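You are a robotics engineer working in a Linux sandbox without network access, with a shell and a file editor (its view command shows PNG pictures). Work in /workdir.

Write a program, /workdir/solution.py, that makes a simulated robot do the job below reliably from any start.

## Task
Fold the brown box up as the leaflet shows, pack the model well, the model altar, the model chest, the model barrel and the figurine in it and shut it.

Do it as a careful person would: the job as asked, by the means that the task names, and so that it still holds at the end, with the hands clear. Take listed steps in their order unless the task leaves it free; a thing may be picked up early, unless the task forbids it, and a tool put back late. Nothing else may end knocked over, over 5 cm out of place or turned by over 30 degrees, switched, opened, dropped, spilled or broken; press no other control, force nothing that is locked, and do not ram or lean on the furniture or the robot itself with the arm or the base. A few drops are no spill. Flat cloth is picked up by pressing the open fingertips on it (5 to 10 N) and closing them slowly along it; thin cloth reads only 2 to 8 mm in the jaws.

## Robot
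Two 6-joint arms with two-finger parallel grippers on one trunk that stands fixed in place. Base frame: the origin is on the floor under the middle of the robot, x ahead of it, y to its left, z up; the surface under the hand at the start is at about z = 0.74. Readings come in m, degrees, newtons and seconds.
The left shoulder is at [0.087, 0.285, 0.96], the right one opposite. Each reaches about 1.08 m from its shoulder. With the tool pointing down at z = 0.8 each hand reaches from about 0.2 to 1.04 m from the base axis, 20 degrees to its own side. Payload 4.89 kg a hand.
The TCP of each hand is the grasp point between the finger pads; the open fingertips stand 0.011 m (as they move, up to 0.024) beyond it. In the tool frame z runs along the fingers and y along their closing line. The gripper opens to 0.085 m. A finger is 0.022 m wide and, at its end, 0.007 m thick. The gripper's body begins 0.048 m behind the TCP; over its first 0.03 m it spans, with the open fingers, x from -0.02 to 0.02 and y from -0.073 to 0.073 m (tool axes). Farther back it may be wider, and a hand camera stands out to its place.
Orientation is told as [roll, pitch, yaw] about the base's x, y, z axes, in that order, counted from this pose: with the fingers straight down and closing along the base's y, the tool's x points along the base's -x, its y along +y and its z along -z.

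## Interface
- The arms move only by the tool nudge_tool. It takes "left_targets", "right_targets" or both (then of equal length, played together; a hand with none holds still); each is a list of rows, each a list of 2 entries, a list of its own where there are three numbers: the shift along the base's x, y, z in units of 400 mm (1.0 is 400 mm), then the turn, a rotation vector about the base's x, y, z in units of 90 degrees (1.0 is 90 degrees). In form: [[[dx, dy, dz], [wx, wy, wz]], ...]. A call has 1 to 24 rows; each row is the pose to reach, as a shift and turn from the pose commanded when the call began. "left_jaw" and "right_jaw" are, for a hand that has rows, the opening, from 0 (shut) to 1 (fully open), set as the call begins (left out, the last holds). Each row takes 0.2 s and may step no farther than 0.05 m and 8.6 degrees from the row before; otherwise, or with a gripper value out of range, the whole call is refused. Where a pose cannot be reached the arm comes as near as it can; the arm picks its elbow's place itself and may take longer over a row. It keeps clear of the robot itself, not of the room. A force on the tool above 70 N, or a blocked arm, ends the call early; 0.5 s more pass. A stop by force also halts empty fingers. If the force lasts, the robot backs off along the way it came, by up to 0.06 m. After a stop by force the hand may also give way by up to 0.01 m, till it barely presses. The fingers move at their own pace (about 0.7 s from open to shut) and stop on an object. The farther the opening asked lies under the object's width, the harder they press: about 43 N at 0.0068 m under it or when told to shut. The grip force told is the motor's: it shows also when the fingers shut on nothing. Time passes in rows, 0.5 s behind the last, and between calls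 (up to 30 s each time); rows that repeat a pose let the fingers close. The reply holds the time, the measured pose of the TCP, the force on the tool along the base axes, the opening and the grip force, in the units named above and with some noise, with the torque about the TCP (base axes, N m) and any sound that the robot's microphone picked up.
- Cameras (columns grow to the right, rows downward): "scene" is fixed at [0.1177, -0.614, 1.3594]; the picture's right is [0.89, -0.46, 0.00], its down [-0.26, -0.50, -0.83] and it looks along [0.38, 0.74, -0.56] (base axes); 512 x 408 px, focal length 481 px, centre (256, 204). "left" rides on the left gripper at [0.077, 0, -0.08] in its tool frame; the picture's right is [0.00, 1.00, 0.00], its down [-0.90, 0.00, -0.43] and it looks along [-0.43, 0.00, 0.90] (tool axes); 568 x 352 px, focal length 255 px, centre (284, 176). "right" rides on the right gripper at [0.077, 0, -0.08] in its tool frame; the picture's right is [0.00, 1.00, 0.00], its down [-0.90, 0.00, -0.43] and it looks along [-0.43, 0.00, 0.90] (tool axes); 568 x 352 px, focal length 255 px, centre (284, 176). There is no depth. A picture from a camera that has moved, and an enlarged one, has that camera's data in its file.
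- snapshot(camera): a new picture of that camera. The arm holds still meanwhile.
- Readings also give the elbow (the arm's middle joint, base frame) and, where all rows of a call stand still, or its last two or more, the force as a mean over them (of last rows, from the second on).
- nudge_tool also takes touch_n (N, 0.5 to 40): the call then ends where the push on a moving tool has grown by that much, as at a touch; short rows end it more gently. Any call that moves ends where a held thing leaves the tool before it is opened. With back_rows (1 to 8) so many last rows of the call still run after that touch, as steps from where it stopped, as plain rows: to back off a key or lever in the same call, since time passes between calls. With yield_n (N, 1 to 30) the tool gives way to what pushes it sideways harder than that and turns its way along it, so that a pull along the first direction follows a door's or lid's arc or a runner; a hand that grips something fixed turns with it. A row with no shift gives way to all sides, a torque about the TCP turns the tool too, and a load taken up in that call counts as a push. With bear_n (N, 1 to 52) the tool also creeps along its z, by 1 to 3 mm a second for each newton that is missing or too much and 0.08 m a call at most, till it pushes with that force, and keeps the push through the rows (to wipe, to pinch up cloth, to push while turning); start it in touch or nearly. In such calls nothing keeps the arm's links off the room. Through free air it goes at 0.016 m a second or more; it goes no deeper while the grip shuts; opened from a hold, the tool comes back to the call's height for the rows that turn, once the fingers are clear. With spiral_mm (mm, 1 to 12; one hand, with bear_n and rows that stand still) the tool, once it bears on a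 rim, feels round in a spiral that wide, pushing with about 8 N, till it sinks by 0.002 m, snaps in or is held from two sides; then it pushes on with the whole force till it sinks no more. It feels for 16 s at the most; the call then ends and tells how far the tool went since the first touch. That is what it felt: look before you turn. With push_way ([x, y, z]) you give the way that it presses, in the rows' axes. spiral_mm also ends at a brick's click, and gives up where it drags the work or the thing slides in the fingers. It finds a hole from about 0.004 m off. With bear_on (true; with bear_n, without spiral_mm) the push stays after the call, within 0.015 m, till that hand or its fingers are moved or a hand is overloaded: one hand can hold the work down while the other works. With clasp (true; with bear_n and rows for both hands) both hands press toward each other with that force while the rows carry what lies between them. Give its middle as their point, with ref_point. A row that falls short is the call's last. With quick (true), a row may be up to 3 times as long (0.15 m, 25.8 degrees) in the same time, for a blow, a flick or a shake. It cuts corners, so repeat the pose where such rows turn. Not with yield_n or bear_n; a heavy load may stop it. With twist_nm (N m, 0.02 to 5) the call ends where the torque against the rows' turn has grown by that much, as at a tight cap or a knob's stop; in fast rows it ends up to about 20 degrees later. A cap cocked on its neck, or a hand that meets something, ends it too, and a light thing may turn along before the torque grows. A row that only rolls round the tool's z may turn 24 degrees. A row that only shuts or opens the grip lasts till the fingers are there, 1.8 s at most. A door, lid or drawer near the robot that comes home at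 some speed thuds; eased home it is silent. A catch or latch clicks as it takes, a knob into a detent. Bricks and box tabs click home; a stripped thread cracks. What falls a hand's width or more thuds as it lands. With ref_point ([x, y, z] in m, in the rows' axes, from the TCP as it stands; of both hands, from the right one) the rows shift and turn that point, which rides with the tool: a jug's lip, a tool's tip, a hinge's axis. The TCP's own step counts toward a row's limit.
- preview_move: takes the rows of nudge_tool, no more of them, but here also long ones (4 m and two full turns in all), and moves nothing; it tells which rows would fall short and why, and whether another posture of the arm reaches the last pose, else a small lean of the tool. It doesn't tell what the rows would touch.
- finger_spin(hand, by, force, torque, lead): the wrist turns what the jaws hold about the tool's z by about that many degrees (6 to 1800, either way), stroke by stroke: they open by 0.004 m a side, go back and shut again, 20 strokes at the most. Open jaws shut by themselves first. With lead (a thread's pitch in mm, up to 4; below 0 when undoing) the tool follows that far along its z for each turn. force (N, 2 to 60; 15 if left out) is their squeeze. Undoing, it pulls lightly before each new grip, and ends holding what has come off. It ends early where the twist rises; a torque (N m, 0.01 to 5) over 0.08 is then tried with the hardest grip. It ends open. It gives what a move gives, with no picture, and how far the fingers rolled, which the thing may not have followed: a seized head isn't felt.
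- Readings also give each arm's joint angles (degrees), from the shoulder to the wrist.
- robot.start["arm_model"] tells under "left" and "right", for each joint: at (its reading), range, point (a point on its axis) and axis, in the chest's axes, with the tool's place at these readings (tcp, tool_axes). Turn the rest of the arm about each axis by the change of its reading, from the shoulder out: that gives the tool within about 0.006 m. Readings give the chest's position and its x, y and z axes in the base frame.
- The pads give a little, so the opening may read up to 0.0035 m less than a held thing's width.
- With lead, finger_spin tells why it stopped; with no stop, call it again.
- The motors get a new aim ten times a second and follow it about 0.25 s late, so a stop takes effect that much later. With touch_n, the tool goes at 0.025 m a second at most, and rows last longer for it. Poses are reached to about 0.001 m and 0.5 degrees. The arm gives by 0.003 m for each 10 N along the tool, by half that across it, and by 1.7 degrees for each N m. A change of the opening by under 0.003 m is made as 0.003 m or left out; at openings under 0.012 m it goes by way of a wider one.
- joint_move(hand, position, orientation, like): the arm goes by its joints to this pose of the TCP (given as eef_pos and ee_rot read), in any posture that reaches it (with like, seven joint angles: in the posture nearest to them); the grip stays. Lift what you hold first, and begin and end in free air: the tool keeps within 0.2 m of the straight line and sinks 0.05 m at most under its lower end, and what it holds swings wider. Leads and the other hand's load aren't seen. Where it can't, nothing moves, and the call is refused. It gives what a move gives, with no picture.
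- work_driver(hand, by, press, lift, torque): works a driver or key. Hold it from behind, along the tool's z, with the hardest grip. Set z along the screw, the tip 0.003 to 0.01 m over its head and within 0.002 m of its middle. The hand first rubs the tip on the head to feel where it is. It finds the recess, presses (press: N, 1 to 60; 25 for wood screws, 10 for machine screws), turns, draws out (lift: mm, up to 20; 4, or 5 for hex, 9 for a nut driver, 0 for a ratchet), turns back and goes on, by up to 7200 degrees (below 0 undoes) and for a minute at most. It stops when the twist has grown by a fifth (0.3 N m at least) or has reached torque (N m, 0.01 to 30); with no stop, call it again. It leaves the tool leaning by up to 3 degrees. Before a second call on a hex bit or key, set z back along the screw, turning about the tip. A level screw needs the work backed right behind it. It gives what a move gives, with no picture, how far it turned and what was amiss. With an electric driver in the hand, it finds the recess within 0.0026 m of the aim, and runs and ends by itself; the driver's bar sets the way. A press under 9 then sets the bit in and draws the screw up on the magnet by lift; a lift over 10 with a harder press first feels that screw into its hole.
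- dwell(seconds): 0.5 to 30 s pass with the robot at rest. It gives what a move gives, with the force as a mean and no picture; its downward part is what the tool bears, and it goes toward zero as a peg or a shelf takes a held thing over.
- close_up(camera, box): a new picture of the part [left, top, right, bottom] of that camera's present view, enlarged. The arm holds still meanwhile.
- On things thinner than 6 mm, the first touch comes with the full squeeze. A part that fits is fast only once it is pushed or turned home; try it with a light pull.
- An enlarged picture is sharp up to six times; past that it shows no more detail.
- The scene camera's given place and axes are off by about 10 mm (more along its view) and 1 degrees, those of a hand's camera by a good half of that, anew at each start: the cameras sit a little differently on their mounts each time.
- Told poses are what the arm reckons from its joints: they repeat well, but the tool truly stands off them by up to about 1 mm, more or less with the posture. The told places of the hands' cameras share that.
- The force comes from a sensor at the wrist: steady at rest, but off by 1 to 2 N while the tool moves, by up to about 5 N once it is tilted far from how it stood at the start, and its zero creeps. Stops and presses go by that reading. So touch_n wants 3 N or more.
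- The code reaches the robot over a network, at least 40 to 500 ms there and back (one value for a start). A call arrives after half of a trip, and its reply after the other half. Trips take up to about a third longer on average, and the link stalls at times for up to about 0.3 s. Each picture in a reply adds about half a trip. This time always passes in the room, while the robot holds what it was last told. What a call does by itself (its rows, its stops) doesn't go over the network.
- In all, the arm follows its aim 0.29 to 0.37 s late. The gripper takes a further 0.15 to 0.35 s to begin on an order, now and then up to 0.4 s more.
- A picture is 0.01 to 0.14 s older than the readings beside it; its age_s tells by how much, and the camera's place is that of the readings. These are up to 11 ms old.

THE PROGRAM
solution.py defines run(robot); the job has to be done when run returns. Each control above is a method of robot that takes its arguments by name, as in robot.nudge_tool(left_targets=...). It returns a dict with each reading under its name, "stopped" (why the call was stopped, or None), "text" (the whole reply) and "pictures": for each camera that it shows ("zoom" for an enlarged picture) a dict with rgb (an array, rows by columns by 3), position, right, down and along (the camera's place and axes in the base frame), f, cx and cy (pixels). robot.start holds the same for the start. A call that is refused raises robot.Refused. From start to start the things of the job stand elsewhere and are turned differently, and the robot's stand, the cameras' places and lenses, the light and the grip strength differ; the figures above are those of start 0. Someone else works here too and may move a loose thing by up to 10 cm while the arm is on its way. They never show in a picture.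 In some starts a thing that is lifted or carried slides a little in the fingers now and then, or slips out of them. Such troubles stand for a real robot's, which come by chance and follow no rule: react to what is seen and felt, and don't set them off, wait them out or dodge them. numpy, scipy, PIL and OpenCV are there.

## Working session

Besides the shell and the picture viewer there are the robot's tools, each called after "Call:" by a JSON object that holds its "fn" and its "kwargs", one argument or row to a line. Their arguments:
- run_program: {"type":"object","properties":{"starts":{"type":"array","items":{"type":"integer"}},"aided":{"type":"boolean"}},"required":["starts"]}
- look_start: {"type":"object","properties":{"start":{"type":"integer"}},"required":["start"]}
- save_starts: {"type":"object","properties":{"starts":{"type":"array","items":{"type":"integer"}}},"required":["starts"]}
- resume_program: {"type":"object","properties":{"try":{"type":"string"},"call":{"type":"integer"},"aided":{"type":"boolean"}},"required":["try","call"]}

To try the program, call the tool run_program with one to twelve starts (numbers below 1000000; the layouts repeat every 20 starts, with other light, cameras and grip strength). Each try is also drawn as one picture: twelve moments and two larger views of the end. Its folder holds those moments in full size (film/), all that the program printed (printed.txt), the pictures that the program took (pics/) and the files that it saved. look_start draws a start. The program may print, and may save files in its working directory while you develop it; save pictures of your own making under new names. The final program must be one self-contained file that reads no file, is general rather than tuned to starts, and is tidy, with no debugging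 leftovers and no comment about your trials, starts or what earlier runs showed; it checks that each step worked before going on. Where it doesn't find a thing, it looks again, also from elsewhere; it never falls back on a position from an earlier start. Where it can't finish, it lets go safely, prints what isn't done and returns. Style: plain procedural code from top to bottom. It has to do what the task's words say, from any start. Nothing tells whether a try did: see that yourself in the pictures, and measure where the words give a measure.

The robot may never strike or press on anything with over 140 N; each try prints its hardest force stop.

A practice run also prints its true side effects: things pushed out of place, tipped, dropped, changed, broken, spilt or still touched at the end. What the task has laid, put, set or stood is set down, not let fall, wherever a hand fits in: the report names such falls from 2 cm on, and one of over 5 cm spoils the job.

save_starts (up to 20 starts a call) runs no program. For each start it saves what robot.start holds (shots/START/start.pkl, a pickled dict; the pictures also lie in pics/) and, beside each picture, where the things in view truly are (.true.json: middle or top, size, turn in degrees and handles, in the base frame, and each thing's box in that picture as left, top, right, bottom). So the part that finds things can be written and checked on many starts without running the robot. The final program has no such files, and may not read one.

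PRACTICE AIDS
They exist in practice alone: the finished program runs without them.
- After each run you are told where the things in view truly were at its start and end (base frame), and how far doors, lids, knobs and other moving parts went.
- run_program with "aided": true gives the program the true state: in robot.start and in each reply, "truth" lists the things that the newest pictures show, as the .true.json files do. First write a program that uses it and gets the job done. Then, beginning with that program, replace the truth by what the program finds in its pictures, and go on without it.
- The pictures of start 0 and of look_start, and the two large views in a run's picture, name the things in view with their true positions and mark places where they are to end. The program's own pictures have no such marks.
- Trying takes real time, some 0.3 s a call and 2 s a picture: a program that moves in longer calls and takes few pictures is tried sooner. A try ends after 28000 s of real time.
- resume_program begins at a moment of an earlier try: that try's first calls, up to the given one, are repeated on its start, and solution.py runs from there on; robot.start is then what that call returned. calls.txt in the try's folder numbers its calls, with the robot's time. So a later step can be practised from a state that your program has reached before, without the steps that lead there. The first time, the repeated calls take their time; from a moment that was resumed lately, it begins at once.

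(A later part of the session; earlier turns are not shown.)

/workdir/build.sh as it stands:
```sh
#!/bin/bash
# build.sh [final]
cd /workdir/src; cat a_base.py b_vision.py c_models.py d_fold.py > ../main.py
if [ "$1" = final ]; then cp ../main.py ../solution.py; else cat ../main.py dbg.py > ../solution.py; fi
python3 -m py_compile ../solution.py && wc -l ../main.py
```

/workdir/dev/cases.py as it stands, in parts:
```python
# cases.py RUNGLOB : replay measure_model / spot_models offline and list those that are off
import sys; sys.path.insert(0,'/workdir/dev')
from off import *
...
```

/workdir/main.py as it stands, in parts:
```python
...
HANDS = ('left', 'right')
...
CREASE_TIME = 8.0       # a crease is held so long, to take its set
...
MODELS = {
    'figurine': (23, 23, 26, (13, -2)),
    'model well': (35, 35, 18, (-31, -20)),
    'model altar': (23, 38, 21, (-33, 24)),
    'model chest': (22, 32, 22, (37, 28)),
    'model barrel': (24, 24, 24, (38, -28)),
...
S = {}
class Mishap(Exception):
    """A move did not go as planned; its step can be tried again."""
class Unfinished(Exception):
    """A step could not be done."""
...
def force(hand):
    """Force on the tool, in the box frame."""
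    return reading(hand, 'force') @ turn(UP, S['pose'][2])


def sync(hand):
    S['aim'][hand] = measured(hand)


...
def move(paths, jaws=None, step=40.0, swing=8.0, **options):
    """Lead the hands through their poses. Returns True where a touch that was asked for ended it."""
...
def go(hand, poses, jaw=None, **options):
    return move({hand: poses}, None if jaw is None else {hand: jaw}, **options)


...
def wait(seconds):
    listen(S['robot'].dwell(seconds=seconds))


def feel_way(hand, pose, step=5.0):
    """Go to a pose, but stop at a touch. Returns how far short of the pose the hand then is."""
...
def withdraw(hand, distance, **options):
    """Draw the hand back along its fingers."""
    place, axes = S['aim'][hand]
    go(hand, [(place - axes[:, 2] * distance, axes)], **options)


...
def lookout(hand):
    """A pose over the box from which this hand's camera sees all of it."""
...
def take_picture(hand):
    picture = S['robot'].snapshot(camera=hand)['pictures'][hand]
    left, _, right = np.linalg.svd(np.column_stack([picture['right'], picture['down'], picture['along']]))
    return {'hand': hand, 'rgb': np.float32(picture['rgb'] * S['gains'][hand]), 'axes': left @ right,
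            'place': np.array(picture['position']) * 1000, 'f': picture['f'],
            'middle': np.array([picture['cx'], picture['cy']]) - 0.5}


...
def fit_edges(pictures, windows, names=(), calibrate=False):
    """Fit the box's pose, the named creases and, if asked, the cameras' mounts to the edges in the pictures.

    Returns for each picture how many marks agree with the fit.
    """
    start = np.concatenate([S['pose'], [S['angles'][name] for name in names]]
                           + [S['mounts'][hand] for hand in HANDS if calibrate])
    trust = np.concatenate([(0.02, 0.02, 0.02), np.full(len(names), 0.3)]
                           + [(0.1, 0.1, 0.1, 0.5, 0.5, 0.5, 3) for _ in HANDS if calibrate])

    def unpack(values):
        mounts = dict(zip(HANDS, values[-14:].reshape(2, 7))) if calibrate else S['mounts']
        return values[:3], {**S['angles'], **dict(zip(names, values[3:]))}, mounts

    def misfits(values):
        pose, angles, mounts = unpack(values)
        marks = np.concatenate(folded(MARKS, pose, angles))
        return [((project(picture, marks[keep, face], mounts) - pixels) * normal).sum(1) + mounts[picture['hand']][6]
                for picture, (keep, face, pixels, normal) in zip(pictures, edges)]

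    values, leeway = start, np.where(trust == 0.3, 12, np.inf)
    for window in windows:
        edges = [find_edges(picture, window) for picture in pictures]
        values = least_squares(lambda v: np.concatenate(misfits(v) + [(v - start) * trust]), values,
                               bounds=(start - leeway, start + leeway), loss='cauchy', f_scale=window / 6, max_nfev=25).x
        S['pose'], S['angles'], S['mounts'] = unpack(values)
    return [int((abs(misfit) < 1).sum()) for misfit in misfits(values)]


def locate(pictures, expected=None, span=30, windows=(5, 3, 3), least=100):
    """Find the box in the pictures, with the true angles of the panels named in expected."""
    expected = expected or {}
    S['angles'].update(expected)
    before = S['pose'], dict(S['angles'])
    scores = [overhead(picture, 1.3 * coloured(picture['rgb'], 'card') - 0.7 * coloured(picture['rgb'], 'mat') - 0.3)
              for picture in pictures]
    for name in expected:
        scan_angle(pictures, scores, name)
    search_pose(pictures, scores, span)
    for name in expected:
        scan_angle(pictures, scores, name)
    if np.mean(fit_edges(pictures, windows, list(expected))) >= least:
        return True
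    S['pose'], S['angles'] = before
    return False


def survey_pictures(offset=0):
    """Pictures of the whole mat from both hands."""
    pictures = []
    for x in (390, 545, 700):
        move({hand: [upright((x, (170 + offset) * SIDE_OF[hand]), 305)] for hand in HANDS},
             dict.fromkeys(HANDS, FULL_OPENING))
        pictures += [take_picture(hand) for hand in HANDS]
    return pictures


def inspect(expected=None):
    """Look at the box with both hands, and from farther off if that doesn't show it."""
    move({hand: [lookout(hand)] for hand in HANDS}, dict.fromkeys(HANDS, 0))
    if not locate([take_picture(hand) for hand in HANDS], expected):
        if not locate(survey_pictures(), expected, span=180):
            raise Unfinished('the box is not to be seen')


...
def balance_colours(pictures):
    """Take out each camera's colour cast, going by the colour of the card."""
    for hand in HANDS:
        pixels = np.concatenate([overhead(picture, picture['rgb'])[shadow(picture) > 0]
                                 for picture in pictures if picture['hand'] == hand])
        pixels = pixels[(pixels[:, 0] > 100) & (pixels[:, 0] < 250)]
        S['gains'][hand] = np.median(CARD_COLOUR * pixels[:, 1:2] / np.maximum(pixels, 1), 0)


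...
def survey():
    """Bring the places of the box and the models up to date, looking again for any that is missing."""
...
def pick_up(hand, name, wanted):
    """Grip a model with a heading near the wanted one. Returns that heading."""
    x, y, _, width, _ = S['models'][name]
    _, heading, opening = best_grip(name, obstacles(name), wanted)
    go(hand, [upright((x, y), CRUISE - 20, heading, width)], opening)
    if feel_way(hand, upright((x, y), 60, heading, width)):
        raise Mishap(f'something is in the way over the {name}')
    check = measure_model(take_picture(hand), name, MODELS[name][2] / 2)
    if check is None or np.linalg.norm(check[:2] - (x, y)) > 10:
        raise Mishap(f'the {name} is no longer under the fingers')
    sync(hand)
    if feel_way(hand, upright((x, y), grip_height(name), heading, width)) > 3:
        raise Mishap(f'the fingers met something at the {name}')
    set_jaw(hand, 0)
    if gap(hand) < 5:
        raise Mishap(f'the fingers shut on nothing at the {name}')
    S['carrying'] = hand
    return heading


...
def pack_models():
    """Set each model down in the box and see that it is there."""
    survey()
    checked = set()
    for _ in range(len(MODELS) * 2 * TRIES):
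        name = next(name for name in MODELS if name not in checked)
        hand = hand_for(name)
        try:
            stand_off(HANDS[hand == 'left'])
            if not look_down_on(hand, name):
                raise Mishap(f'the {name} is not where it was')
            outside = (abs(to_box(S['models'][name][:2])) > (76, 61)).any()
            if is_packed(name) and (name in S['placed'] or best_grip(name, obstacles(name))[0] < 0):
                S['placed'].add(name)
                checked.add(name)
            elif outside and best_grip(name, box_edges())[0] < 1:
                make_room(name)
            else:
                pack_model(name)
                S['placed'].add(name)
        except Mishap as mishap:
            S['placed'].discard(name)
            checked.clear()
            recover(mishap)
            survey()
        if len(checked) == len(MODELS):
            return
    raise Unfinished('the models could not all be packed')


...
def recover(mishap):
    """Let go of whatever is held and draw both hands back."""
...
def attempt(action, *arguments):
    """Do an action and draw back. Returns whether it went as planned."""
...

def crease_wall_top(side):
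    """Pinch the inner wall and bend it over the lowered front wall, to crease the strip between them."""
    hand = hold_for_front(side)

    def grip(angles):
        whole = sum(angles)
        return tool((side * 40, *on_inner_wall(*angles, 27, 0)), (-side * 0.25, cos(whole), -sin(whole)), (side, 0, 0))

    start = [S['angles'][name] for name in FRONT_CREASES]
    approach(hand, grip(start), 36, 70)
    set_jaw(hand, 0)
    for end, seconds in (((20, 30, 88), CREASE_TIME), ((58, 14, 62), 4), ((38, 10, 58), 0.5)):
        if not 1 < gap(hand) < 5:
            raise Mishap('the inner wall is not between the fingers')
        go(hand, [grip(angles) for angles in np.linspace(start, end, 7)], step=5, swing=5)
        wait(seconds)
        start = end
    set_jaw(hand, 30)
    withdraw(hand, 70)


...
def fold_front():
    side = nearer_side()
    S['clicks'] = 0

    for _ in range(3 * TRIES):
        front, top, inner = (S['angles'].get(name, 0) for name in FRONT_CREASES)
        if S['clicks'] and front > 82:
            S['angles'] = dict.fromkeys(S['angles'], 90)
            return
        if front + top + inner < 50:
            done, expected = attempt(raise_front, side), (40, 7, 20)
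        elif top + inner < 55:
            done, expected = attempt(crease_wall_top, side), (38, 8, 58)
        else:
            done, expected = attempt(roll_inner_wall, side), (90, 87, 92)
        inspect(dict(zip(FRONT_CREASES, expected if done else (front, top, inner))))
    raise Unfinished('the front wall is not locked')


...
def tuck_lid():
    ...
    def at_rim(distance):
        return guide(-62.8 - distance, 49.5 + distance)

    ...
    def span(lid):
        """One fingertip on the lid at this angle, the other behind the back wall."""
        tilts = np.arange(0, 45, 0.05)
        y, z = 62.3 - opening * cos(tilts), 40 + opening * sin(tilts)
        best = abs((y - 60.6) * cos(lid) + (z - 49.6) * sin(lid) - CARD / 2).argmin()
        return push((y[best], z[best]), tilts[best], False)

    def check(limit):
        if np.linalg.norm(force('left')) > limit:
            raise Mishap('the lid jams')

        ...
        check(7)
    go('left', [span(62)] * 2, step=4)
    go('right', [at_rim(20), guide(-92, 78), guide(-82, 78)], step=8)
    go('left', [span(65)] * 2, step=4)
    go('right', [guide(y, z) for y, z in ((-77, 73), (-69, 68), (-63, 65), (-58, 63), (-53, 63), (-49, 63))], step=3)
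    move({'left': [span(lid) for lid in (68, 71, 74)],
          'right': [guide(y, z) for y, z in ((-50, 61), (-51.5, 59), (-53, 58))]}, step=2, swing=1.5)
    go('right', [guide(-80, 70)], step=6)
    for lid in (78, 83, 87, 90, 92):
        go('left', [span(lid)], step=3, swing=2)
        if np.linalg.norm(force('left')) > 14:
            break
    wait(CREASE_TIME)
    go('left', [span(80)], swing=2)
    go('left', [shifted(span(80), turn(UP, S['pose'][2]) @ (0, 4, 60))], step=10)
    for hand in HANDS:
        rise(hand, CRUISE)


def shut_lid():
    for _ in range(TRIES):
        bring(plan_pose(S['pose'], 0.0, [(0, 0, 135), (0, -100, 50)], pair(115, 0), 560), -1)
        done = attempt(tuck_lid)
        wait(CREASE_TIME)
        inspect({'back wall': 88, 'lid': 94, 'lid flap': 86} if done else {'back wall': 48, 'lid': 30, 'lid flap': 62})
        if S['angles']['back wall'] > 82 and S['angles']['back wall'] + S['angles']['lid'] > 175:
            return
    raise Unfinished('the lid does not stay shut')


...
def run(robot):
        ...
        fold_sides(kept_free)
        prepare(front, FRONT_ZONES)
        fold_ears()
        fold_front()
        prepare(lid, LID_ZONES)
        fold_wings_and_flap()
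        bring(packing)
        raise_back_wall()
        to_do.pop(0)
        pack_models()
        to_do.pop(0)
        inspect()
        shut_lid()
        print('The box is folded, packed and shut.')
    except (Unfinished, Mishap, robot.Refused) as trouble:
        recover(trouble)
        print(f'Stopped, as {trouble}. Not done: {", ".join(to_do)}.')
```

```bash
cd /workdir && cat dev/off.py; grep -h LOCATE runs/043_start12/log.txt | tail -5 | cut -c1-330; for d in runs/042_* runs/043_*; do echo $d $(grep -h LOCATE $d/log.txt | tail -1 | sed -e 's/pose.*bw:/bw:/' | cut -c1-120); done
```

```text
import sys,json,glob,cv2,numpy as np,time,pickle
sys.path.insert(0,'/workdir'); from main import *
np.set_printoptions(precision=1,suppress=True,linewidth=200)
def loadpic(f):
    p=json.load(open(f[:-4]+'.json')); u,_,v=np.linalg.svd(np.column_stack([p['right'],p['down'],p['along']]))
    return {'hand':f.split('_')[-1][:-4],'rgb':(cv2.imread(f)[...,::-1]*S.get('gains',{}).get(f.split('_')[-1][:-4],1)).astype('f4'),'place':np.array(p['position'])*1000,'axes':u@v,'f':p['f'],'middle':np.array([p['cx'],p['cy']])-.5,'file':f}
def fresh():
    S.update(gains={h:np.ones(3) for h in HANDS},angles={},models={},pose=np.array([550.,0,0]),mounts={h:np.array([0,0,0,0,0,0,.45]) for h in HANDS})
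def runpics(run): return [loadpic(f) for f in sorted(glob.glob(f'/workdir/runs/{run}/pics/*t.png')) if '/000_' not in f]
def state(run,call):
    st,room,tall=pickle.load(open(glob.glob(f'/workdir/runs/{run}')[0]+'/state.pkl','rb'))
    S.update(st[call],room=room.astype('f4'),tall=tall); return list(st)
LOCATE 627 pic 122 2 True [336, 259] pose [560.7  -2.9  -0.1] ls:90 rs:90 rfe:90/90 rbe:90 lfe:90/90 lbe:90 fw:90/90 wt:90/82 iw:90/97 rlw:88/86 llw:89/88 lf:58/58 bw:41 true [561.  -4.] 0.0
LOCATE 652 pic 124 2 True [317, 393] pose [560.2  -6.   -0. ] ls:90 rs:90 rfe:90/90 rbe:90 lfe:90/90 lbe:90 fw:90/90 wt:90/82 iw:90/97 rlw:88/88 llw:89/88 lf:60/86 bw:87 l:84/94 true [561.  -7.] 0.0
LOCATE 677 pic 126 2 True [278, 261] pose [560.2  -6.5  -0.1] ls:90 rs:90 rfe:90 rbe:90/89 lfe:90/90 lbe:90/89 fw:90/90 wt:90/82 iw:90/97 rlw:88 llw:89 lf:86/86 bw:86/88 l:86/94 true [561.  -7.] 0.0
LOCATE 702 pic 128 2 True [377, 299] pose [560.3  -7.6  -0.3] ls:90 rs:90 rfe:90/90 rbe:90 lfe:90/90 lbe:90/89 fw:90/90 wt:90/82 iw:90/97 rlw:88 llw:89 lf:87/86 bw:85/88 l:89/94 true [561.  -8.] 0.0
LOCATE 727 pic 130 2 True [378, 295] pose [560.2  -7.4  -0.2] ls:90 rs:90 rfe:90/90 rbe:90 lfe:90/90 lbe:90/89 fw:90/90 wt:90/82 iw:90/97 rlw:88 llw:89 lf:87/86 bw:85/88 l:88/94 true [561.  -8.] 0.0
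runs/042_start0 LOCATE 503 pic 99 2 True [316, 339] bw:88 l:89/95 true [561. 43.] 0.0
runs/042_start18 LOCATE 524 pic 100 2 True [332, 241] bw:87 l:88/94 true [540. 41.] 0.0
runs/042_start3 LOCATE 592 pic 116 2 True [249, 289] bw:87 l:94/94 true [559. -71.] 0.0
runs/042_start5 LOCATE 511 pic 97 2 True [278, 336] bw:88 l:94/93 true [541. -71.] 0.0
runs/042_start8 LOCATE 518 pic 100 2 True [272, 299] bw:87 l:94/94 true [541. -69.] 0.0
runs/043_start1 LOCATE 595 pic 112 2 True [286, 282] bw:88/88 l:94/94 true [560. 64.] 0.0
runs/043_start12 LOCATE 727 pic 130 2 True [378, 295] bw:85/88 l:88/94 true [561. -8.] 0.0
runs/043_start19 LOCATE 536 pic 106 2 True [331, 342] bw:88 l:87/93 true [540. -62.] 0.0
runs/043_start2 LOCATE 513 pic 105 2 True [316, 339] bw:88 l:88/94 true [561. 27.] 1.0
runs/043_start6 LOCATE 500 pic 96 2 True [283, 285] bw:87/88 l:94/93 true [533. -72.] 0.0
runs/043_start7 LOCATE 549 pic 120 2 True [339, 343] bw:88 l:88/94 true [532. 66.] 0.0
```

```bash
cd /workdir && for d in runs/042_* runs/043_*; do echo $d $(grep -h 'tuck_lid' $d/log.txt | grep -v 'rise<' | head -21 | tail -9 | sed -e 's/.* l(\([^)]*\)) F(\([^)]*\)).*/[\2]/' -e 's/^ .*/r/' | tr '\n' ' '); done; grep -h 'tuck_lid' runs/043_start6/log.txt | cut -c1-150
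```

```text
runs/042_start0 r [-0 1 3] [-0 1 3] [-0 0 2] [0 0 2] [-2 -1 3] [-1 -1 2] [-0 0 0] [-1 -1 0]
runs/042_start18 r [2 -1 1] [2 -1 -0] [2 -1 -1] [1 -0 0] [2 -1 1] [2 -1 0] [2 -2 -1] [2 -2 -1]
runs/042_start3 r [1 -0 0] [-0 -0 -0] [1 0 -0] [-0 -0 1] [1 -0 0] [0 0 -1] [0 -0 -1] [0 -1 -1]
runs/042_start5 r [1 0 1] [1 0 1] [0 0 1] [1 0 1] [1 -1 1] [0 -1 0] [1 -1 -0] [0 -0 -1]
runs/042_start8 r [1 2 0] [0 2 0] [1 1 0] [-0 1 0] [-0 -0 1] [-0 1 0] [0 1 -1] [-0 1 -2]
runs/043_start1 [-1 -0 0] [-1 0 0] [0 -1 -0] [-0 -0 -0] [-0 -0 -0] [-1 -1 -1] [-0 -0 -1] [-1 -0 -2] r
runs/043_start12 [-0 1 1] [0 -0 -0] [0 1 2] [-0 0 2] [0 -0 1] [0 -0 -1] [0 -0 -1] [1 0 -0] r
runs/043_start19 r [-0 2 3] [-1 2 2] [-0 2 3] [-0 1 2] [-0 -0 2] [-0 0 2] [-1 1 1] [-1 1 1]
runs/043_start2 r [-2 1 1] [-1 0 2] [-1 1 2] [-1 -0 2] [-0 0 3] [-0 0 2] [-1 -0 1] [-1 -0 -0]
runs/043_start6 [1 0 1] [2 1 -0] [1 -0 1] [0 0 2] [-0 0 1] [-0 0 -0] [1 -1 -0] [0 -1 -0] r
runs/043_start7 r [-0 1 1] [-1 0 1] [-1 -0 1] [-1 0 1] [-0 1 2] [-1 1 1] [-1 0 -0] [-1 -0 0]
  451 t980 tuck_lid<shut_lid l(-0.2 284.9 170.4) F(0 -1 -0) o80.7 r(0.8 -122.5 109.6) F(-2 -0 1) o0.0
  452 t984 feel_way<tuck_lid r(-0.1 -62.8 49.7) F(-2 -1 1) o0.0
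  453 t988 tuck_lid<shut_lid l(0.2 110.8 117.2) F(1 -1 -1) o80.7 l:5
  454 t990 tuck_lid<shut_lid l(0.8 60.6 93.9) F(-0 0 2) o80.7 bw:90 l:28
  455 t992 tuck_lid<shut_lid l(0.1 40.6 68.7) F(1 -1 2) o80.7 l:52
  456 t995 tuck_lid<shut_lid l(0.2 29.5 62.8) F(1 0 1) o80.7 l:60
  457 t997 tuck_lid<shut_lid r(0.2 -82.5 77.6) F(-1 -1 0) o0.0
  458 t998 tuck_lid<shut_lid l(0.3 29.0 60.5) F(1 -0 1) o80.7 l:63
  459 t1002 tuck_lid<shut_lid r(-0.3 -49.5 62.8) F(-1 -3 -0) o0.0 lf:110
  460 t1004 tuck_lid<shut_lid l(0.3 26.3 55.7) F(1 1 2) o81.1 r(-0.4 -54.0 58.0) F(-1 -2 0) o0.0 l:72 lf:104
  461 t1006 tuck_lid<shut_lid r(-0.6 -80.0 69.8) F(-2 -0 0) o0.0 lf:99
  462 t1007 tuck_lid<shut_lid l(0.6 25.6 53.5) F(1 0 2) o81.1 l:77
  463 t1008 tuck_lid<shut_lid l(0.5 23.6 49.5) F(1 0 1) o80.7 l:84 lf:94
  464 t1010 tuck_lid<shut_lid l(0.6 23.1 47.6) F(2 1 -0) o80.7 bw:87 l:88 lf:90
  465 t1011 tuck_lid<shut_lid l(0.5 23.2 45.4) F(1 -0 1) o80.7 l:92
  466 t1012 tuck_lid<shut_lid l(0.3 22.2 44.3) F(0 0 2) o80.7 lf:87
  467 t1020 tuck_lid<shut_lid l(0.4 22.4 44.2) F(-0 0 1) o80.7 r(-0.5 -79.8 69.9) F(-1 -0 0) o0.0
  468 t1022 tuck_lid<shut_lid l(0.8 24.5 51.4) F(-0 0 -0) o80.7
  469 t1025 tuck_lid<shut_lid l(-0.0 28.1 111.4) F(1 -1 -0) o80.7
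  470 t1026 rise<tuck_lid l(0.2 28.5 191.0) F(0 -1 -1) o80.7
  471 t1027 rise<tuck_lid r(-0.8 -80.6 187.0) F(-1 -1 1) o0.0
  476 t1046 tuck_lid<shut_lid l(0.7 284.9 169.7) F(0 -1 -0) o80.7 r(-0.0 -122.9 108.8) F(-1 -1 1) o0.0
  477 t1050 feel_way<tuck_lid r(-1.2 -62.7 49.7) F(-1 -1 1) o0.0
  478 t1053 tuck_lid<shut_lid l(-0.5 110.6 115.9) F(1 -1 -0) o80.7
  479 t1056 tuck_lid<shut_lid l(-0.5 60.0 93.8) F(-0 -1 0) o80.7
  480 t1058 tuck_lid<shut_lid l(-0.5 40.3 68.2) F(0 -0 0) o80.7
  481 t1060 tuck_lid<shut_lid l(-0.5 29.5 63.1) F(1 -1 0) o80.7
  482 t1062 tuck_lid<shut_lid r(-0.2 -82.3 78.7) F(-1 -1 1) o0.0
  483 t1063 tuck_lid<shut_lid l(-0.4 28.6 61.4) F(1 -1 0) o80.7
  484 t1067 tuck_lid<shut_lid r(-0.3 -49.2 63.5) F(-1 -1 1) o0.0
  485 t1069 tuck_lid<shut_lid l(-0.1 25.7 55.7) F(1 -1 -0) o80.7 r(-0.6 -52.5 58.4) F(-1 -1 1) o0.0
  486 t1071 tuck_lid<shut_lid r(0.1 -80.3 70.4) F(-2 -1 1) o0.0
  487 t1072 tuck_lid<shut_lid l(0.1 24.9 53.4) F(-0 -0 0) o80.7
  488 t1074 tuck_lid<shut_lid l(-0.5 24.1 49.9) F(1 0 -0) o80.7
  489 t1075 tuck_lid<shut_lid l(-0.4 23.5 47.3) F(-0 -1 0) o80.7
  490 t1076 tuck_lid<shut_lid l(-0.9 23.0 45.4) F(1 1 -0) o80.7
  491 t1077 tuck_lid<shut_lid l(-0.2 22.5 44.6) F(0 0 0) o80.7
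  492 t1086 tuck_lid<shut_lid l(-0.1 22.5 44.5) F(0 -0 0) o80.7 r(0.1 -80.2 70.4) F(-1 -1 1) o0.0
  493 t1088 tuck_lid<shut_lid l(0.0 24.2 52.4) F(0 -1 -0) o80.7
  494 t1090 tuck_lid<shut_lid l(0.1 28.7 111.9) F(0 -0 -1) o80.7
  495 t1091 rise<tuck_lid l(-0.6 29.2 191.7) F(0 -0 -1) o80.7
  496 t1092 rise<tuck_lid r(-0.7 -80.1 187.9) F(-1 -1 0) o0.0
```

```bash
cd /workdir && cp -r src /tmp/src_043 && cat > /tmp/e.py <<'EOF'
import sys; sys.path.insert(0,'/workdir/dev'); from ed import *
rep('''def survey_pictures(offset=0):''','''def confirm_box(pictures, least=100):
    before = S['pose']
    if not locate(pictures, least=least) or np.linalg.norm((S['pose'] - before)[:2]) > 10:
        raise Mishap('the box is not where it was')


def survey_pictures(offset=0):''')
rep('''    before = S['pose']
    if not locate([take_picture(other)]) or np.linalg.norm((S['pose'] - before)[:2]) > 10:
        raise Mishap('the box is not where it was')
''','''    confirm_box([take_picture(other)])
''')
rep('''def inspect(expected=None):
    """Look at the box with both hands, and from farther off if that doesn't show it."""
    move({hand: [lookout(hand)] for hand in HANDS}, dict.fromkeys(HANDS, 0))
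    if not locate([take_picture(hand) for hand in HANDS], expected):
        if not locate(survey_pictures(), expected, span=180):
            raise Unfinished('the box is not to be seen')
''','''def box_pictures():
    move({hand: [lookout(hand)] for hand in HANDS}, dict.fromkeys(HANDS, 0))
    return [take_picture(hand) for hand in HANDS]


def inspect(expected=None):
    """Look at the box with both hands, and from farther off if that doesn't show it."""
    if not locate(box_pictures(), expected) and not locate(survey_pictures(), expected, span=180):
        raise Unfinished('the box is not to be seen')
''')
rep('''    S['carrying'] = hand
    return heading''','''    S['carrying'] = hand
    withdraw(hand, 4)
    return heading''')
rep('''                S['placed'].add(name)
        except Mishap as mishap:
            S['placed'].discard(name)
            checked.clear()
            recover(mishap)
            survey()
        if len(checked) == len(MODELS):
            return
''','''                S['placed'].add(name)
            if len(checked) == len(MODELS):
                confirm_box(box_pictures())
                return
        except Mishap as mishap:
            S['placed'].discard(name)
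            checked.clear()
            recover(mishap)
            survey()
''')
rep('''        to_do.pop(0)
        inspect()
        shut_lid()''','''        to_do.pop(0)
        shut_lid()''')
rep('''    for hand in HANDS:
        sync(hand)
    if feel_way('right', at_rim(0)) > 3:''','''    confirm_box([take_picture(hand) for hand in HANDS], 50)
    for hand in HANDS:
        sync(hand)
    if feel_way('right', at_rim(0)) > 3:''')
rep('''    for lid in (78, 83, 87, 90, 92):
        go('left', [span(lid)], step=3, swing=2)
        if np.linalg.norm(force('left')) > 14:
            break
    wait(CREASE_TIME)''','''    for lid in (78, 83, 87):
        go('left', [span(lid)], step=3, swing=2)
        check(12)
    go('left', [span(90), span(92)], step=3, swing=2)
    wait(CREASE_TIME)''')
rep('''        if S['angles']['back wall'] > 82 and S['angles']['back wall'] + S['angles']['lid'] > 175:''',
'''        if done and S['angles']['back wall'] > 80 and S['angles']['back wall'] + S['angles']['lid'] > 165:''')
rep('''def crease_wall_top(side):
    """Pinch the inner wall and bend it over the lowered front wall, to crease the strip between them."""''',
'''def crease_inner_wall(side):
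    """Pinch the inner wall and bend it over the lowered front wall, so that its crease takes a set."""''')
rep('attempt(crease_wall_top, side)','attempt(crease_inner_wall, side)')
rep('''    values, leeway = start, np.where(trust == 0.3, 12, np.inf)
''','''    values, leeway = start, np.full(len(start), np.inf)
    leeway[3:3 + len(names)] = 12
''')
EOF
python3 /tmp/e.py && ./build.sh && awk 'length>120{print FILENAME": "FNR": "length}' main.py; python3 -m pyflakes main.py 2>&1 | head
```

```text
1417 ../main.py
main.py: 496: 121
main.py: 610: 121
main.py: 1219: 124
python3.13: No module named pyflakes
```

Call:
{"fn": "run_program", "kwargs": {
  "starts": [9,10,11,14,15],
  "aided": true
}}

```text
start 9: the program ran to its end; ended at 1099 s after 532 calls; force stops 0; side effects: none; picture: runs/044_start9/film.png
truly, at the start (base frame, m): brown box middle [0.446, -0.066, 0.741], turned -112.0 degrees; model well middle [0.544, -0.304, 0.749], turned -109.0 degrees; brown box inside top [0.448, -0.067, 0.742], turned -112.0 degrees; model altar middle [0.536, 0.089, 0.75], turned -68.0 degrees; model chest middle [0.407, -0.355, 0.751], turned 31.0 degrees; model barrel middle [0.341, 0.114, 0.752], turned -135.0 degrees; figurine middle [0.602, 0.05, 0.753], turned 177.0 degrees; crypt corner tile middle [0.635, -0.435, 0.777], turned -84.0 degrees; crypt corner tile middle [0.55, -0.435, 0.777], turned -86.0 degrees; art brush middle [0.912, -0.395, 0.866], turned 159.0 degrees; crypt wall tile middle [0.635, -0.525, 0.771], turned -95.0 degrees; art brush middle [0.913, -0.413, 0.866], turned -152.0 degrees; art brush middle [0.919, -0.386, 0.866], turned 128.0 degrees; art brush middle [0.923, -0.421, 0.864], turned -155.0 degrees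; model tomb middle [0.55, -0.525, 0.749], turned -82.0 degrees; crypt wall tile middle [0.465, -0.435, 0.771], turned -87.0 degrees
truly, at the end (base frame, m): brown box wall top middle [0.472, -0.131, 0.79], turned to 87.6 degrees (shut 90.0, open 0.0); brown box lid middle [0.472, -0.066, 0.788], turned to 93.8 degrees (shut 90.0, open 0.0); brown box lid flap middle [0.472, -0.123, 0.767], turned to 86.0 degrees (shut 90.0, open 0.0); brown box inner wall middle [0.472, -0.127, 0.766], turned to 91.6 degrees (shut 90.0, open 0.0); brown box front wall middle [0.472, -0.133, 0.766], turned to 89.4 degrees (shut 90.0, open 0.0); brown box left lid wing middle [0.399, -0.069, 0.77], turned to 87.9 degrees (shut 90.0, open 0.0); brown box left side middle [0.396, -0.073, 0.766], turned to 89.8 degrees (shut 90.0, open 0.0); brown box right side middle [0.548, -0.072, 0.766], turned to 89.4 degrees (shut 90.0, open 0.0); brown box back wall middle [0.472, -0.011, 0.766], turned to 87.6 degrees (shut 90.0, open 0.0); crypt wall tile middle [0.465, -0.435, 0.771], turned -87.0 degrees; crypt corner tile middle [0.55, -0.435, 0.777], turned -86.0 degrees; crypt corner tile middle [0.635, -0.435, 0.777], turned -84.0 degrees; box leaflet middle [0.867, -0.083, 0.873], turned -86.0 degrees; model plank door middle [0.465, -0.525, 0.769], turned -90.0 degrees; door holder middle [0.465, -0.525, 0.751], turned -90.0 degrees
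truly, parts that move: brown box right side turns from 90 (shut) to 0 (open) degrees: -0 at the start, -0 to 143.2 on the way, 89.4 at the end; brown box right front ear turns from 90 (shut) to 0 (open) degrees: -0 at the start, -16.4 to 147.9 on the way, 89.6 at the end; brown box right back ear turns from 90 (shut) to 0 (open) degrees: 0 at the start, -16.3 to 148.3 on the way, 89.4 at the end; brown box left front ear turns from 90 (shut) to 0 (open) degrees: -0 at the start, -20.3 to 148 on the way, 89.6 at the end; brown box front wall turns from 90 (shut) to 0 (open) degrees: -0 at the start, -0.2 to 90.7 on the way, 89.4 at the end; brown box back wall turns from 90 (shut) to 0 (open) degrees: -0 at the start, -0.2 to 90.5 on the way, 87.6 at the end; brown box wall top turns from 90 (shut) to 0 (open) degrees: -0 at the start, -0.3 to 89.8 on the way, 87.6 at the end; brown box inner wall turns from 90 (shut) to 0 (open) degrees: -0 at the start, -0 to 126.3 on the way, 91.6 at the end
The box is folded, packed and shut.

start 10: the program ran to its end; ended at 1426 s after 686 calls; force stops 0; side effects: none; picture: runs/044_start10/film.png
truly, at the start (base frame, m): brown box middle [0.48, -0.096, 0.741], turned -115.0 degrees; model well middle [0.502, -0.302, 0.749], turned -145.0 degrees; brown box inside top [0.481, -0.097, 0.742], turned -115.0 degrees; model altar middle [0.648, 0.119, 0.75], turned 12.0 degrees; model chest middle [0.626, -0.336, 0.751], turned 25.0 degrees; model barrel middle [0.48, 0.1, 0.752], turned 59.0 degrees; figurine middle [0.416, 0.115, 0.753], turned -14.0 degrees; crypt corner tile middle [0.6, -0.435, 0.777], turned -86.0 degrees; crypt corner tile middle [0.685, -0.435, 0.777], turned -84.0 degrees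; crypt wall tile middle [0.515, -0.435, 0.771], turned -87.0 degrees; crypt wall tile middle [0.685, -0.525, 0.771], turned -95.0 degrees; model plank door middle [0.515, -0.525, 0.769], turned -90.0 degrees; model tomb middle [0.6, -0.525, 0.749], turned -82.0 degrees; brown box right lid wing middle [0.593, -0.25, 0.741], turned to 0.0 degrees (shut 90.0, open 0.0); door holder middle [0.515, -0.525, 0.751], turned -90.0 degrees; brown box left side middle [0.523, -0.005, 0.741], turned to -0.0 degrees (shut 90.0, open 0.0)
truly, at the end (base frame, m): brown box inside top [0.533, -0.072, 0.742], turned 0.0 degrees; brown box wall top middle [0.533, -0.131, 0.79], turned to 83.3 degrees (shut 90.0, open 0.0); brown box lid middle [0.533, -0.067, 0.788], turned to 93.9 degrees (shut 90.0, open 0.0); brown box lid flap middle [0.533, -0.124, 0.767], turned to 85.9 degrees (shut 90.0, open 0.0); brown box inner wall middle [0.533, -0.128, 0.766], turned to 95.8 degrees (shut 90.0, open 0.0); brown box front wall middle [0.533, -0.134, 0.766], turned to 89.4 degrees (shut 90.0, open 0.0); brown box left lid wing middle [0.46, -0.07, 0.77], turned to 88.5 degrees (shut 90.0, open 0.0); brown box right side middle [0.609, -0.073, 0.766], turned to 89.4 degrees (shut 90.0, open 0.0); brown box left side middle [0.456, -0.073, 0.766], turned to 89.4 degrees (shut 90.0, open 0.0); brown box back wall middle [0.533, -0.012, 0.766], turned to 87.6 degrees (shut 90.0, open 0.0); crypt corner tile middle [0.6, -0.435, 0.777], turned -86.0 degrees; crypt wall tile middle [0.515, -0.435, 0.771], turned -87.0 degrees; small caddy drawer middle [0.59, 0.465, 0.761], turned -86.0 degrees; box leaflet middle [0.929, -0.115, 0.873], turned -90.0 degrees; door holder middle [0.515,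 -0.525, 0.751], turned -90.0 degrees
truly, parts that move: brown box right lid wing turns from 90 (shut) to 0 (open) degrees: 0 at the start, 0 to 149.9 on the way, 88.7 at the end; brown box left side turns from 90 (shut) to 0 (open) degrees: -0 at the start, -0 to 143.7 on the way, 89.4 at the end; brown box right front ear turns from 90 (shut) to 0 (open) degrees: -0 at the start, -14.3 to 147.9 on the way, 89.6 at the end; brown box right side turns from 90 (shut) to 0 (open) degrees: -0 at the start, -0 to 142.8 on the way, 89.4 at the end; brown box front wall turns from 90 (shut) to 0 (open) degrees: -0 at the start, -0.2 to 90.6 on the way, 89.4 at the end; brown box wall top turns from 90 (shut) to 0 (open) degrees: -0 at the start, -0 to 85.8 on the way, 83.3 at the end; brown box right back ear turns from 90 (shut) to 0 (open) degrees: 0 at the start, -14.3 to 148.6 on the way, 89.6 at the end; brown box inner wall turns from 90 (shut) to 0 (open) degrees: -0 at the start, -0 to 124.8 on the way, 95.8 at the end
The box is folded, packed and shut.

start 11: the program ran to its end; ended at 1045 s after 481 calls; force stops 0; side effects: none; picture: runs/044_start11/film.png
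truly, at the start (base frame, m): brown box middle [0.559, -0.001, 0.741], turned -115.0 degrees; model well middle [0.391, -0.117, 0.749], turned 74.0 degrees; brown box inside top [0.56, -0.002, 0.742], turned -115.0 degrees; model altar middle [0.495, 0.236, 0.75], turned -123.0 degrees; model chest middle [0.529, -0.175, 0.751], turned 167.0 degrees; model barrel middle [0.668, 0.18, 0.752], turned -36.0 degrees; figurine middle [0.631, 0.255, 0.753], turned -120.0 degrees; brown box left front ear middle [0.523, 0.127, 0.741], turned to -0.0 degrees (shut 90.0, open 0.0); brown box right side middle [0.516, -0.092, 0.741], turned to -0.0 degrees (shut 90.0, open 0.0); brown box right back ear middle [0.593, -0.128, 0.741], turned to 0.0 degrees (shut 90.0, open 0.0); brown box left side middle [0.602, 0.09, 0.741], turned to -0.0 degrees (shut 90.0, open 0.0); crypt corner tile middle [0.6, -0.285, 0.777], turned -86.0 degrees; brown box back wall middle [0.636, -0.037, 0.741], turned to -0.0 degrees (shut 90.0, open 0.0); crypt wall tile middle [0.515, -0.285, 0.771], turned -87.0 degrees; brown box right front ear middle [0.437, -0.055, 0.741], turned to -0.0 degrees (shut 90.0, open 0.0); brown box right lid wing middle [0.673, -0.154, 0.741], turned to 0.0 degrees (shut 90.0, open 0.0)
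truly, at the end (base frame, m): brown box wall top middle [0.534, -0.064, 0.79], turned to 82.3 degrees (shut 90.0, open 0.0); brown box lid middle [0.533, 0.0, 0.789], turned to 93.4 degrees (shut 90.0, open 0.0); brown box lid flap middle [0.534, -0.057, 0.768], turned to 86.3 degrees (shut 90.0, open 0.0); brown box inner wall middle [0.534, -0.061, 0.767], turned to 96.8 degrees (shut 90.0, open 0.0); brown box front wall middle [0.534, -0.067, 0.766], turned to 89.5 degrees (shut 90.0, open 0.0); brown box left lid wing middle [0.461, -0.003, 0.771], turned to 87.8 degrees (shut 90.0, open 0.0); brown box left side middle [0.457, -0.006, 0.766], turned to 89.5 degrees (shut 90.0, open 0.0); brown box right side middle [0.61, -0.006, 0.766], turned to 89.3 degrees (shut 90.0, open 0.0); brown box back wall middle [0.533, 0.055, 0.766], turned to 87.5 degrees (shut 90.0, open 0.0); crypt wall tile middle [0.515, -0.285, 0.771], turned -87.0 degrees; crypt corner tile middle [0.6, -0.285, 0.777], turned -86.0 degrees; crypt corner tile middle [0.685, -0.285, 0.777], turned -84.0 degrees; model plank door middle [0.515, -0.375, 0.769], turned -90.0 degrees; door holder middle [0.515, -0.375, 0.751], turned -90.0 degrees; box leaflet middle [0.929, 0.035, 0.873], turned -90.0 degrees
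truly, parts that move: brown box left front ear turns from 90 (shut) to 0 (open) degrees: -0 at the start, -17.4 to 147.6 on the way, 89.6 at the end; brown box right side turns from 90 (shut) to 0 (open) degrees: -0 at the start, -0 to 142.4 on the way, 89.3 at the end; brown box right back ear turns from 90 (shut) to 0 (open) degrees: 0 at the start, -13.6 to 148 on the way, 89.5 at the end; brown box left side turns from 90 (shut) to 0 (open) degrees: -0 at the start, -0 to 143.5 on the way, 89.5 at the end; brown box back wall turns from 90 (shut) to 0 (open) degrees: -0 at the start, -0.3 to 90.5 on the way, 87.5 at the end; brown box right front ear turns from 90 (shut) to 0 (open) degrees: -0 at the start, -13.6 to 147.9 on the way, 89.6 at the end; brown box right lid wing turns from 90 (shut) to 0 (open) degrees: 0 at the start, 0 to 150.5 on the way, 87.8 at the end; brown box inner wall turns from 90 (shut) to 0 (open) degrees: -0 at the start, -0 to 125.2 on the way, 96.8 at the end
The box is folded, packed and shut.

start 14: the program ran to its end; ended at 1231 s after 545 calls; force stops 0; side effects: none; picture: runs/044_start14/film.png
truly, at the start (base frame, m): brown box middle [0.456, 0.006, 0.741], turned -96.0 degrees; model well middle [0.52, -0.2, 0.749], turned 171.0 degrees; brown box inside top [0.458, 0.006, 0.742], turned -96.0 degrees; model altar middle [0.506, 0.186, 0.75], turned -98.0 degrees; model chest middle [0.415, -0.205, 0.751], turned -67.0 degrees; model barrel middle [0.656, 0.189, 0.752], turned 124.0 degrees; figurine middle [0.39, 0.186, 0.753], turned -100.0 degrees; crypt corner tile middle [0.635, -0.335, 0.777], turned -84.0 degrees; brown box right lid wing middle [0.614, -0.101, 0.741], turned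 to 0.0 degrees (shut 90.0, open 0.0); crypt corner tile middle [0.55, -0.335, 0.777], turned -86.0 degrees; brown box right back ear middle [0.53, -0.103, 0.741], turned to 0.0 degrees (shut 90.0, open 0.0); brown box lid middle [0.621, -0.011, 0.741], turned to -0.0 degrees (shut 90.0, open 0.0); crypt wall tile middle [0.465, -0.335, 0.771], turned -87.0 degrees; brown box lid flap middle [0.696, -0.019, 0.741], turned to 0.0 degrees (shut 90.0, open 0.0); art brush middle [0.912, -0.295, 0.866], turned 159.0 degrees; brown box right side middle [0.446, -0.094, 0.741], turned to -0.0 degrees (shut 90.0, open 0.0)
truly, at the end (base frame, m): brown box wall top middle [0.488, -0.062, 0.79], turned to 83.8 degrees (shut 90.0, open 0.0); brown box lid middle [0.488, 0.002, 0.788], turned to 93.5 degrees (shut 90.0, open 0.0); brown box inner wall middle [0.488, -0.059, 0.766], turned to 95.3 degrees (shut 90.0, open 0.0); brown box lid flap middle [0.488, -0.055, 0.767], turned to 86.4 degrees (shut 90.0, open 0.0); brown box front wall middle [0.488, -0.065, 0.766], turned to 89.4 degrees (shut 90.0, open 0.0); brown box left lid wing middle [0.415, -0.001, 0.77], turned to 87.8 degrees (shut 90.0, open 0.0); brown box right side middle [0.565, -0.004, 0.766], turned to 89.4 degrees (shut 90.0, open 0.0); brown box left side middle [0.412, -0.004, 0.766], turned to 89.5 degrees (shut 90.0, open 0.0); brown box back wall middle [0.488, 0.057, 0.766], turned to 88.1 degrees (shut 90.0, open 0.0); crypt corner tile middle [0.55, -0.335, 0.777], turned -86.0 degrees; crypt wall tile middle [0.465, -0.335, 0.771], turned -87.0 degrees; crypt corner tile middle [0.635, -0.335, 0.777], turned -84.0 degrees; model plank door middle [0.465, -0.425, 0.769], turned -90.0 degrees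; box leaflet middle [0.879, -0.015, 0.873], turned -90.0 degrees; door holder middle [0.465, -0.425, 0.751], turned -90.0 degrees; model tomb middle [0.55, -0.425, 0.749], turned -82.0 degrees
truly, parts that move: brown box right lid wing turns from 90 (shut) to 0 (open) degrees: 0 at the start, 0 to 151.3 on the way, 89.7 at the end; brown box right back ear turns from 90 (shut) to 0 (open) degrees: 0 at the start, -16.1 to 148.1 on the way, 89.5 at the end; brown box lid turns from 90 (shut) to 0 (open) degrees: -0 at the start, -0 to 93.5 on the way, 93.5 at the end; brown box lid flap turns from 90 (shut) to 0 (open) degrees: 0 at the start, 0 to 110.3 on the way, 86.4 at the end; brown box right side turns from 90 (shut) to 0 (open) degrees: -0 at the start, -0 to 143.1 on the way, 89.4 at the end; brown box left front ear turns from 90 (shut) to 0 (open) degrees: -0 at the start, -19.3 to 148.2 on the way, 89.6 at the end; brown box right front ear turns from 90 (shut) to 0 (open) degrees: -0 at the start, -16.1 to 148.3 on the way, 89.6 at the end; brown box left side turns from 90 (shut) to 0 (open) degrees: -0 at the start, -0 to 144.2 on the way, 89.5 at the end
The box is folded, packed and shut.

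start 15: the program ran to its end; ended at 1375 s after 696 calls; force stops 0; side effects: none; picture: runs/044_start15/film.png
truly, at the start (base frame, m): brown box middle [0.607, -0.003, 0.741], turned -113.0 degrees; model well middle [0.632, -0.248, 0.749], turned -12.0 degrees; brown box inside top [0.608, -0.004, 0.742], turned -113.0 degrees; model altar middle [0.768, 0.135, 0.75], turned 102.0 degrees; model chest middle [0.494, -0.245, 0.751], turned 53.0 degrees; model barrel middle [0.63, 0.175, 0.752], turned 55.0 degrees; figurine middle [0.694, 0.178, 0.753], turned 172.0 degrees; crypt wall tile middle [0.565, -0.335, 0.771], turned -87.0 degrees; crypt corner tile middle [0.65, -0.335, 0.777], turned -86.0 degrees; model plank door middle [0.565, -0.425, 0.769], turned -90.0 degrees; brown box left side middle [0.645, 0.09, 0.741], turned to -0.0 degrees (shut 90.0, open 0.0); crypt corner tile middle [0.735, -0.335, 0.777], turned -84.0 degrees; brown box left front ear middle [0.565, 0.123, 0.741], turned to -0.0 degrees (shut 90.0, open 0.0); door holder middle [0.565, -0.425, 0.751], turned -90.0 degrees; brown box left back ear middle [0.723, 0.057, 0.741], turned to 0.0 degrees (shut 90.0, open 0.0); brown box right back ear middle [0.646, -0.128, 0.741], turned to 0.0 degrees (shut 90.0, open 0.0)
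truly, at the end (base frame, m): brown box middle [0.542, -0.01, 0.741], turned -90.0 degrees; model well middle [0.524, 0.024, 0.751], turned 19.0 degrees; brown box inside top [0.543, -0.01, 0.742], turned -90.0 degrees; model altar middle [0.565, 0.024, 0.753], turned 180.0 degrees; model chest middle [0.57, -0.046, 0.753], turned 0.0 degrees; model barrel middle [0.63, 0.175, 0.752], turned 55.0 degrees; figurine middle [0.54, -0.023, 0.755], turned 172.0 degrees; brown box right lid wing middle [0.67, -0.083, 0.828], turned to 89.1 degrees (shut 90.0, open 0.0); brown box lid flap middle [0.717, -0.01, 0.869], turned to 61.6 degrees (shut 90.0, open 0.0); brown box lid middle [0.68, -0.01, 0.812], turned to -1.4 degrees (shut 90.0, open 0.0); brown box wall top middle [0.484, -0.01, 0.79], turned to 82.5 degrees (shut 90.0, open 0.0); brown box right back ear middle [0.6, -0.06, 0.766], turned to 88.0 degrees (shut 90.0, open 0.0); brown box right side middle [0.542, -0.087, 0.766], turned to 89.1 degrees (shut 90.0, open 0.0); brown box left lid wing middle [0.67, 0.064, 0.827], turned to 84.8 degrees (shut 90.0, open 0.0); brown box back wall middle [0.62, -0.01, 0.758], turned to 43.3 degrees (shut 90.0, open 0.0); brown box inner wall middle [0.487, -0.01, 0.767], turned to 96.6 degrees (shut 90.0, open 0.0)
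truly, parts that move: brown box left side turns from 90 (shut) to 0 (open) degrees: -0 at the start, -0 to 144.4 on the way, 88.9 at the end; brown box left front ear turns from 90 (shut) to 0 (open) degrees: -0 at the start, -19.8 to 147.9 on the way, 89.6 at the end; brown box left back ear turns from 90 (shut) to 0 (open) degrees: 0 at the start, -19.8 to 147.6 on the way, 87.5 at the end; brown box right back ear turns from 90 (shut) to 0 (open) degrees: 0 at the start, -12.8 to 148.3 on the way, 88 at the end; brown box right front ear turns from 90 (shut) to 0 (open) degrees: -0 at the start, -12.9 to 147.3 on the way, 89.6 at the end; brown box inner wall turns from 90 (shut) to 0 (open) degrees: -0 at the start, -0 to 127.2 on the way, 96.6 at the end; brown box wall top turns from 90 (shut) to 0 (open) degrees: -0 at the start, -0 to 84.3 on the way, 82.5 at the end; brown box right side turns from 90 (shut) to 0 (open) degrees: -0 at the start, -0 to 142 on the way, 89.1 at the end
Trying again: the model altar is not where it was
Trying again: the model altar is not where it was
Trying again: the model altar is not where it was
Trying again: the model altar is not where it was
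Trying again: the model altar is not where it was
Trying again: the model altar is not where it was
Trying again: the model altar is not where it was
Trying again: the model altar is not where it was
Trying again: the model altar is not where it was
Trying again: the model altar is not where it was
Trying again: the model altar is not where it was
Trying again: the models could not all be packed
Stopped, as the models could not all be packed. Not done: pack the models, shut the box.
```

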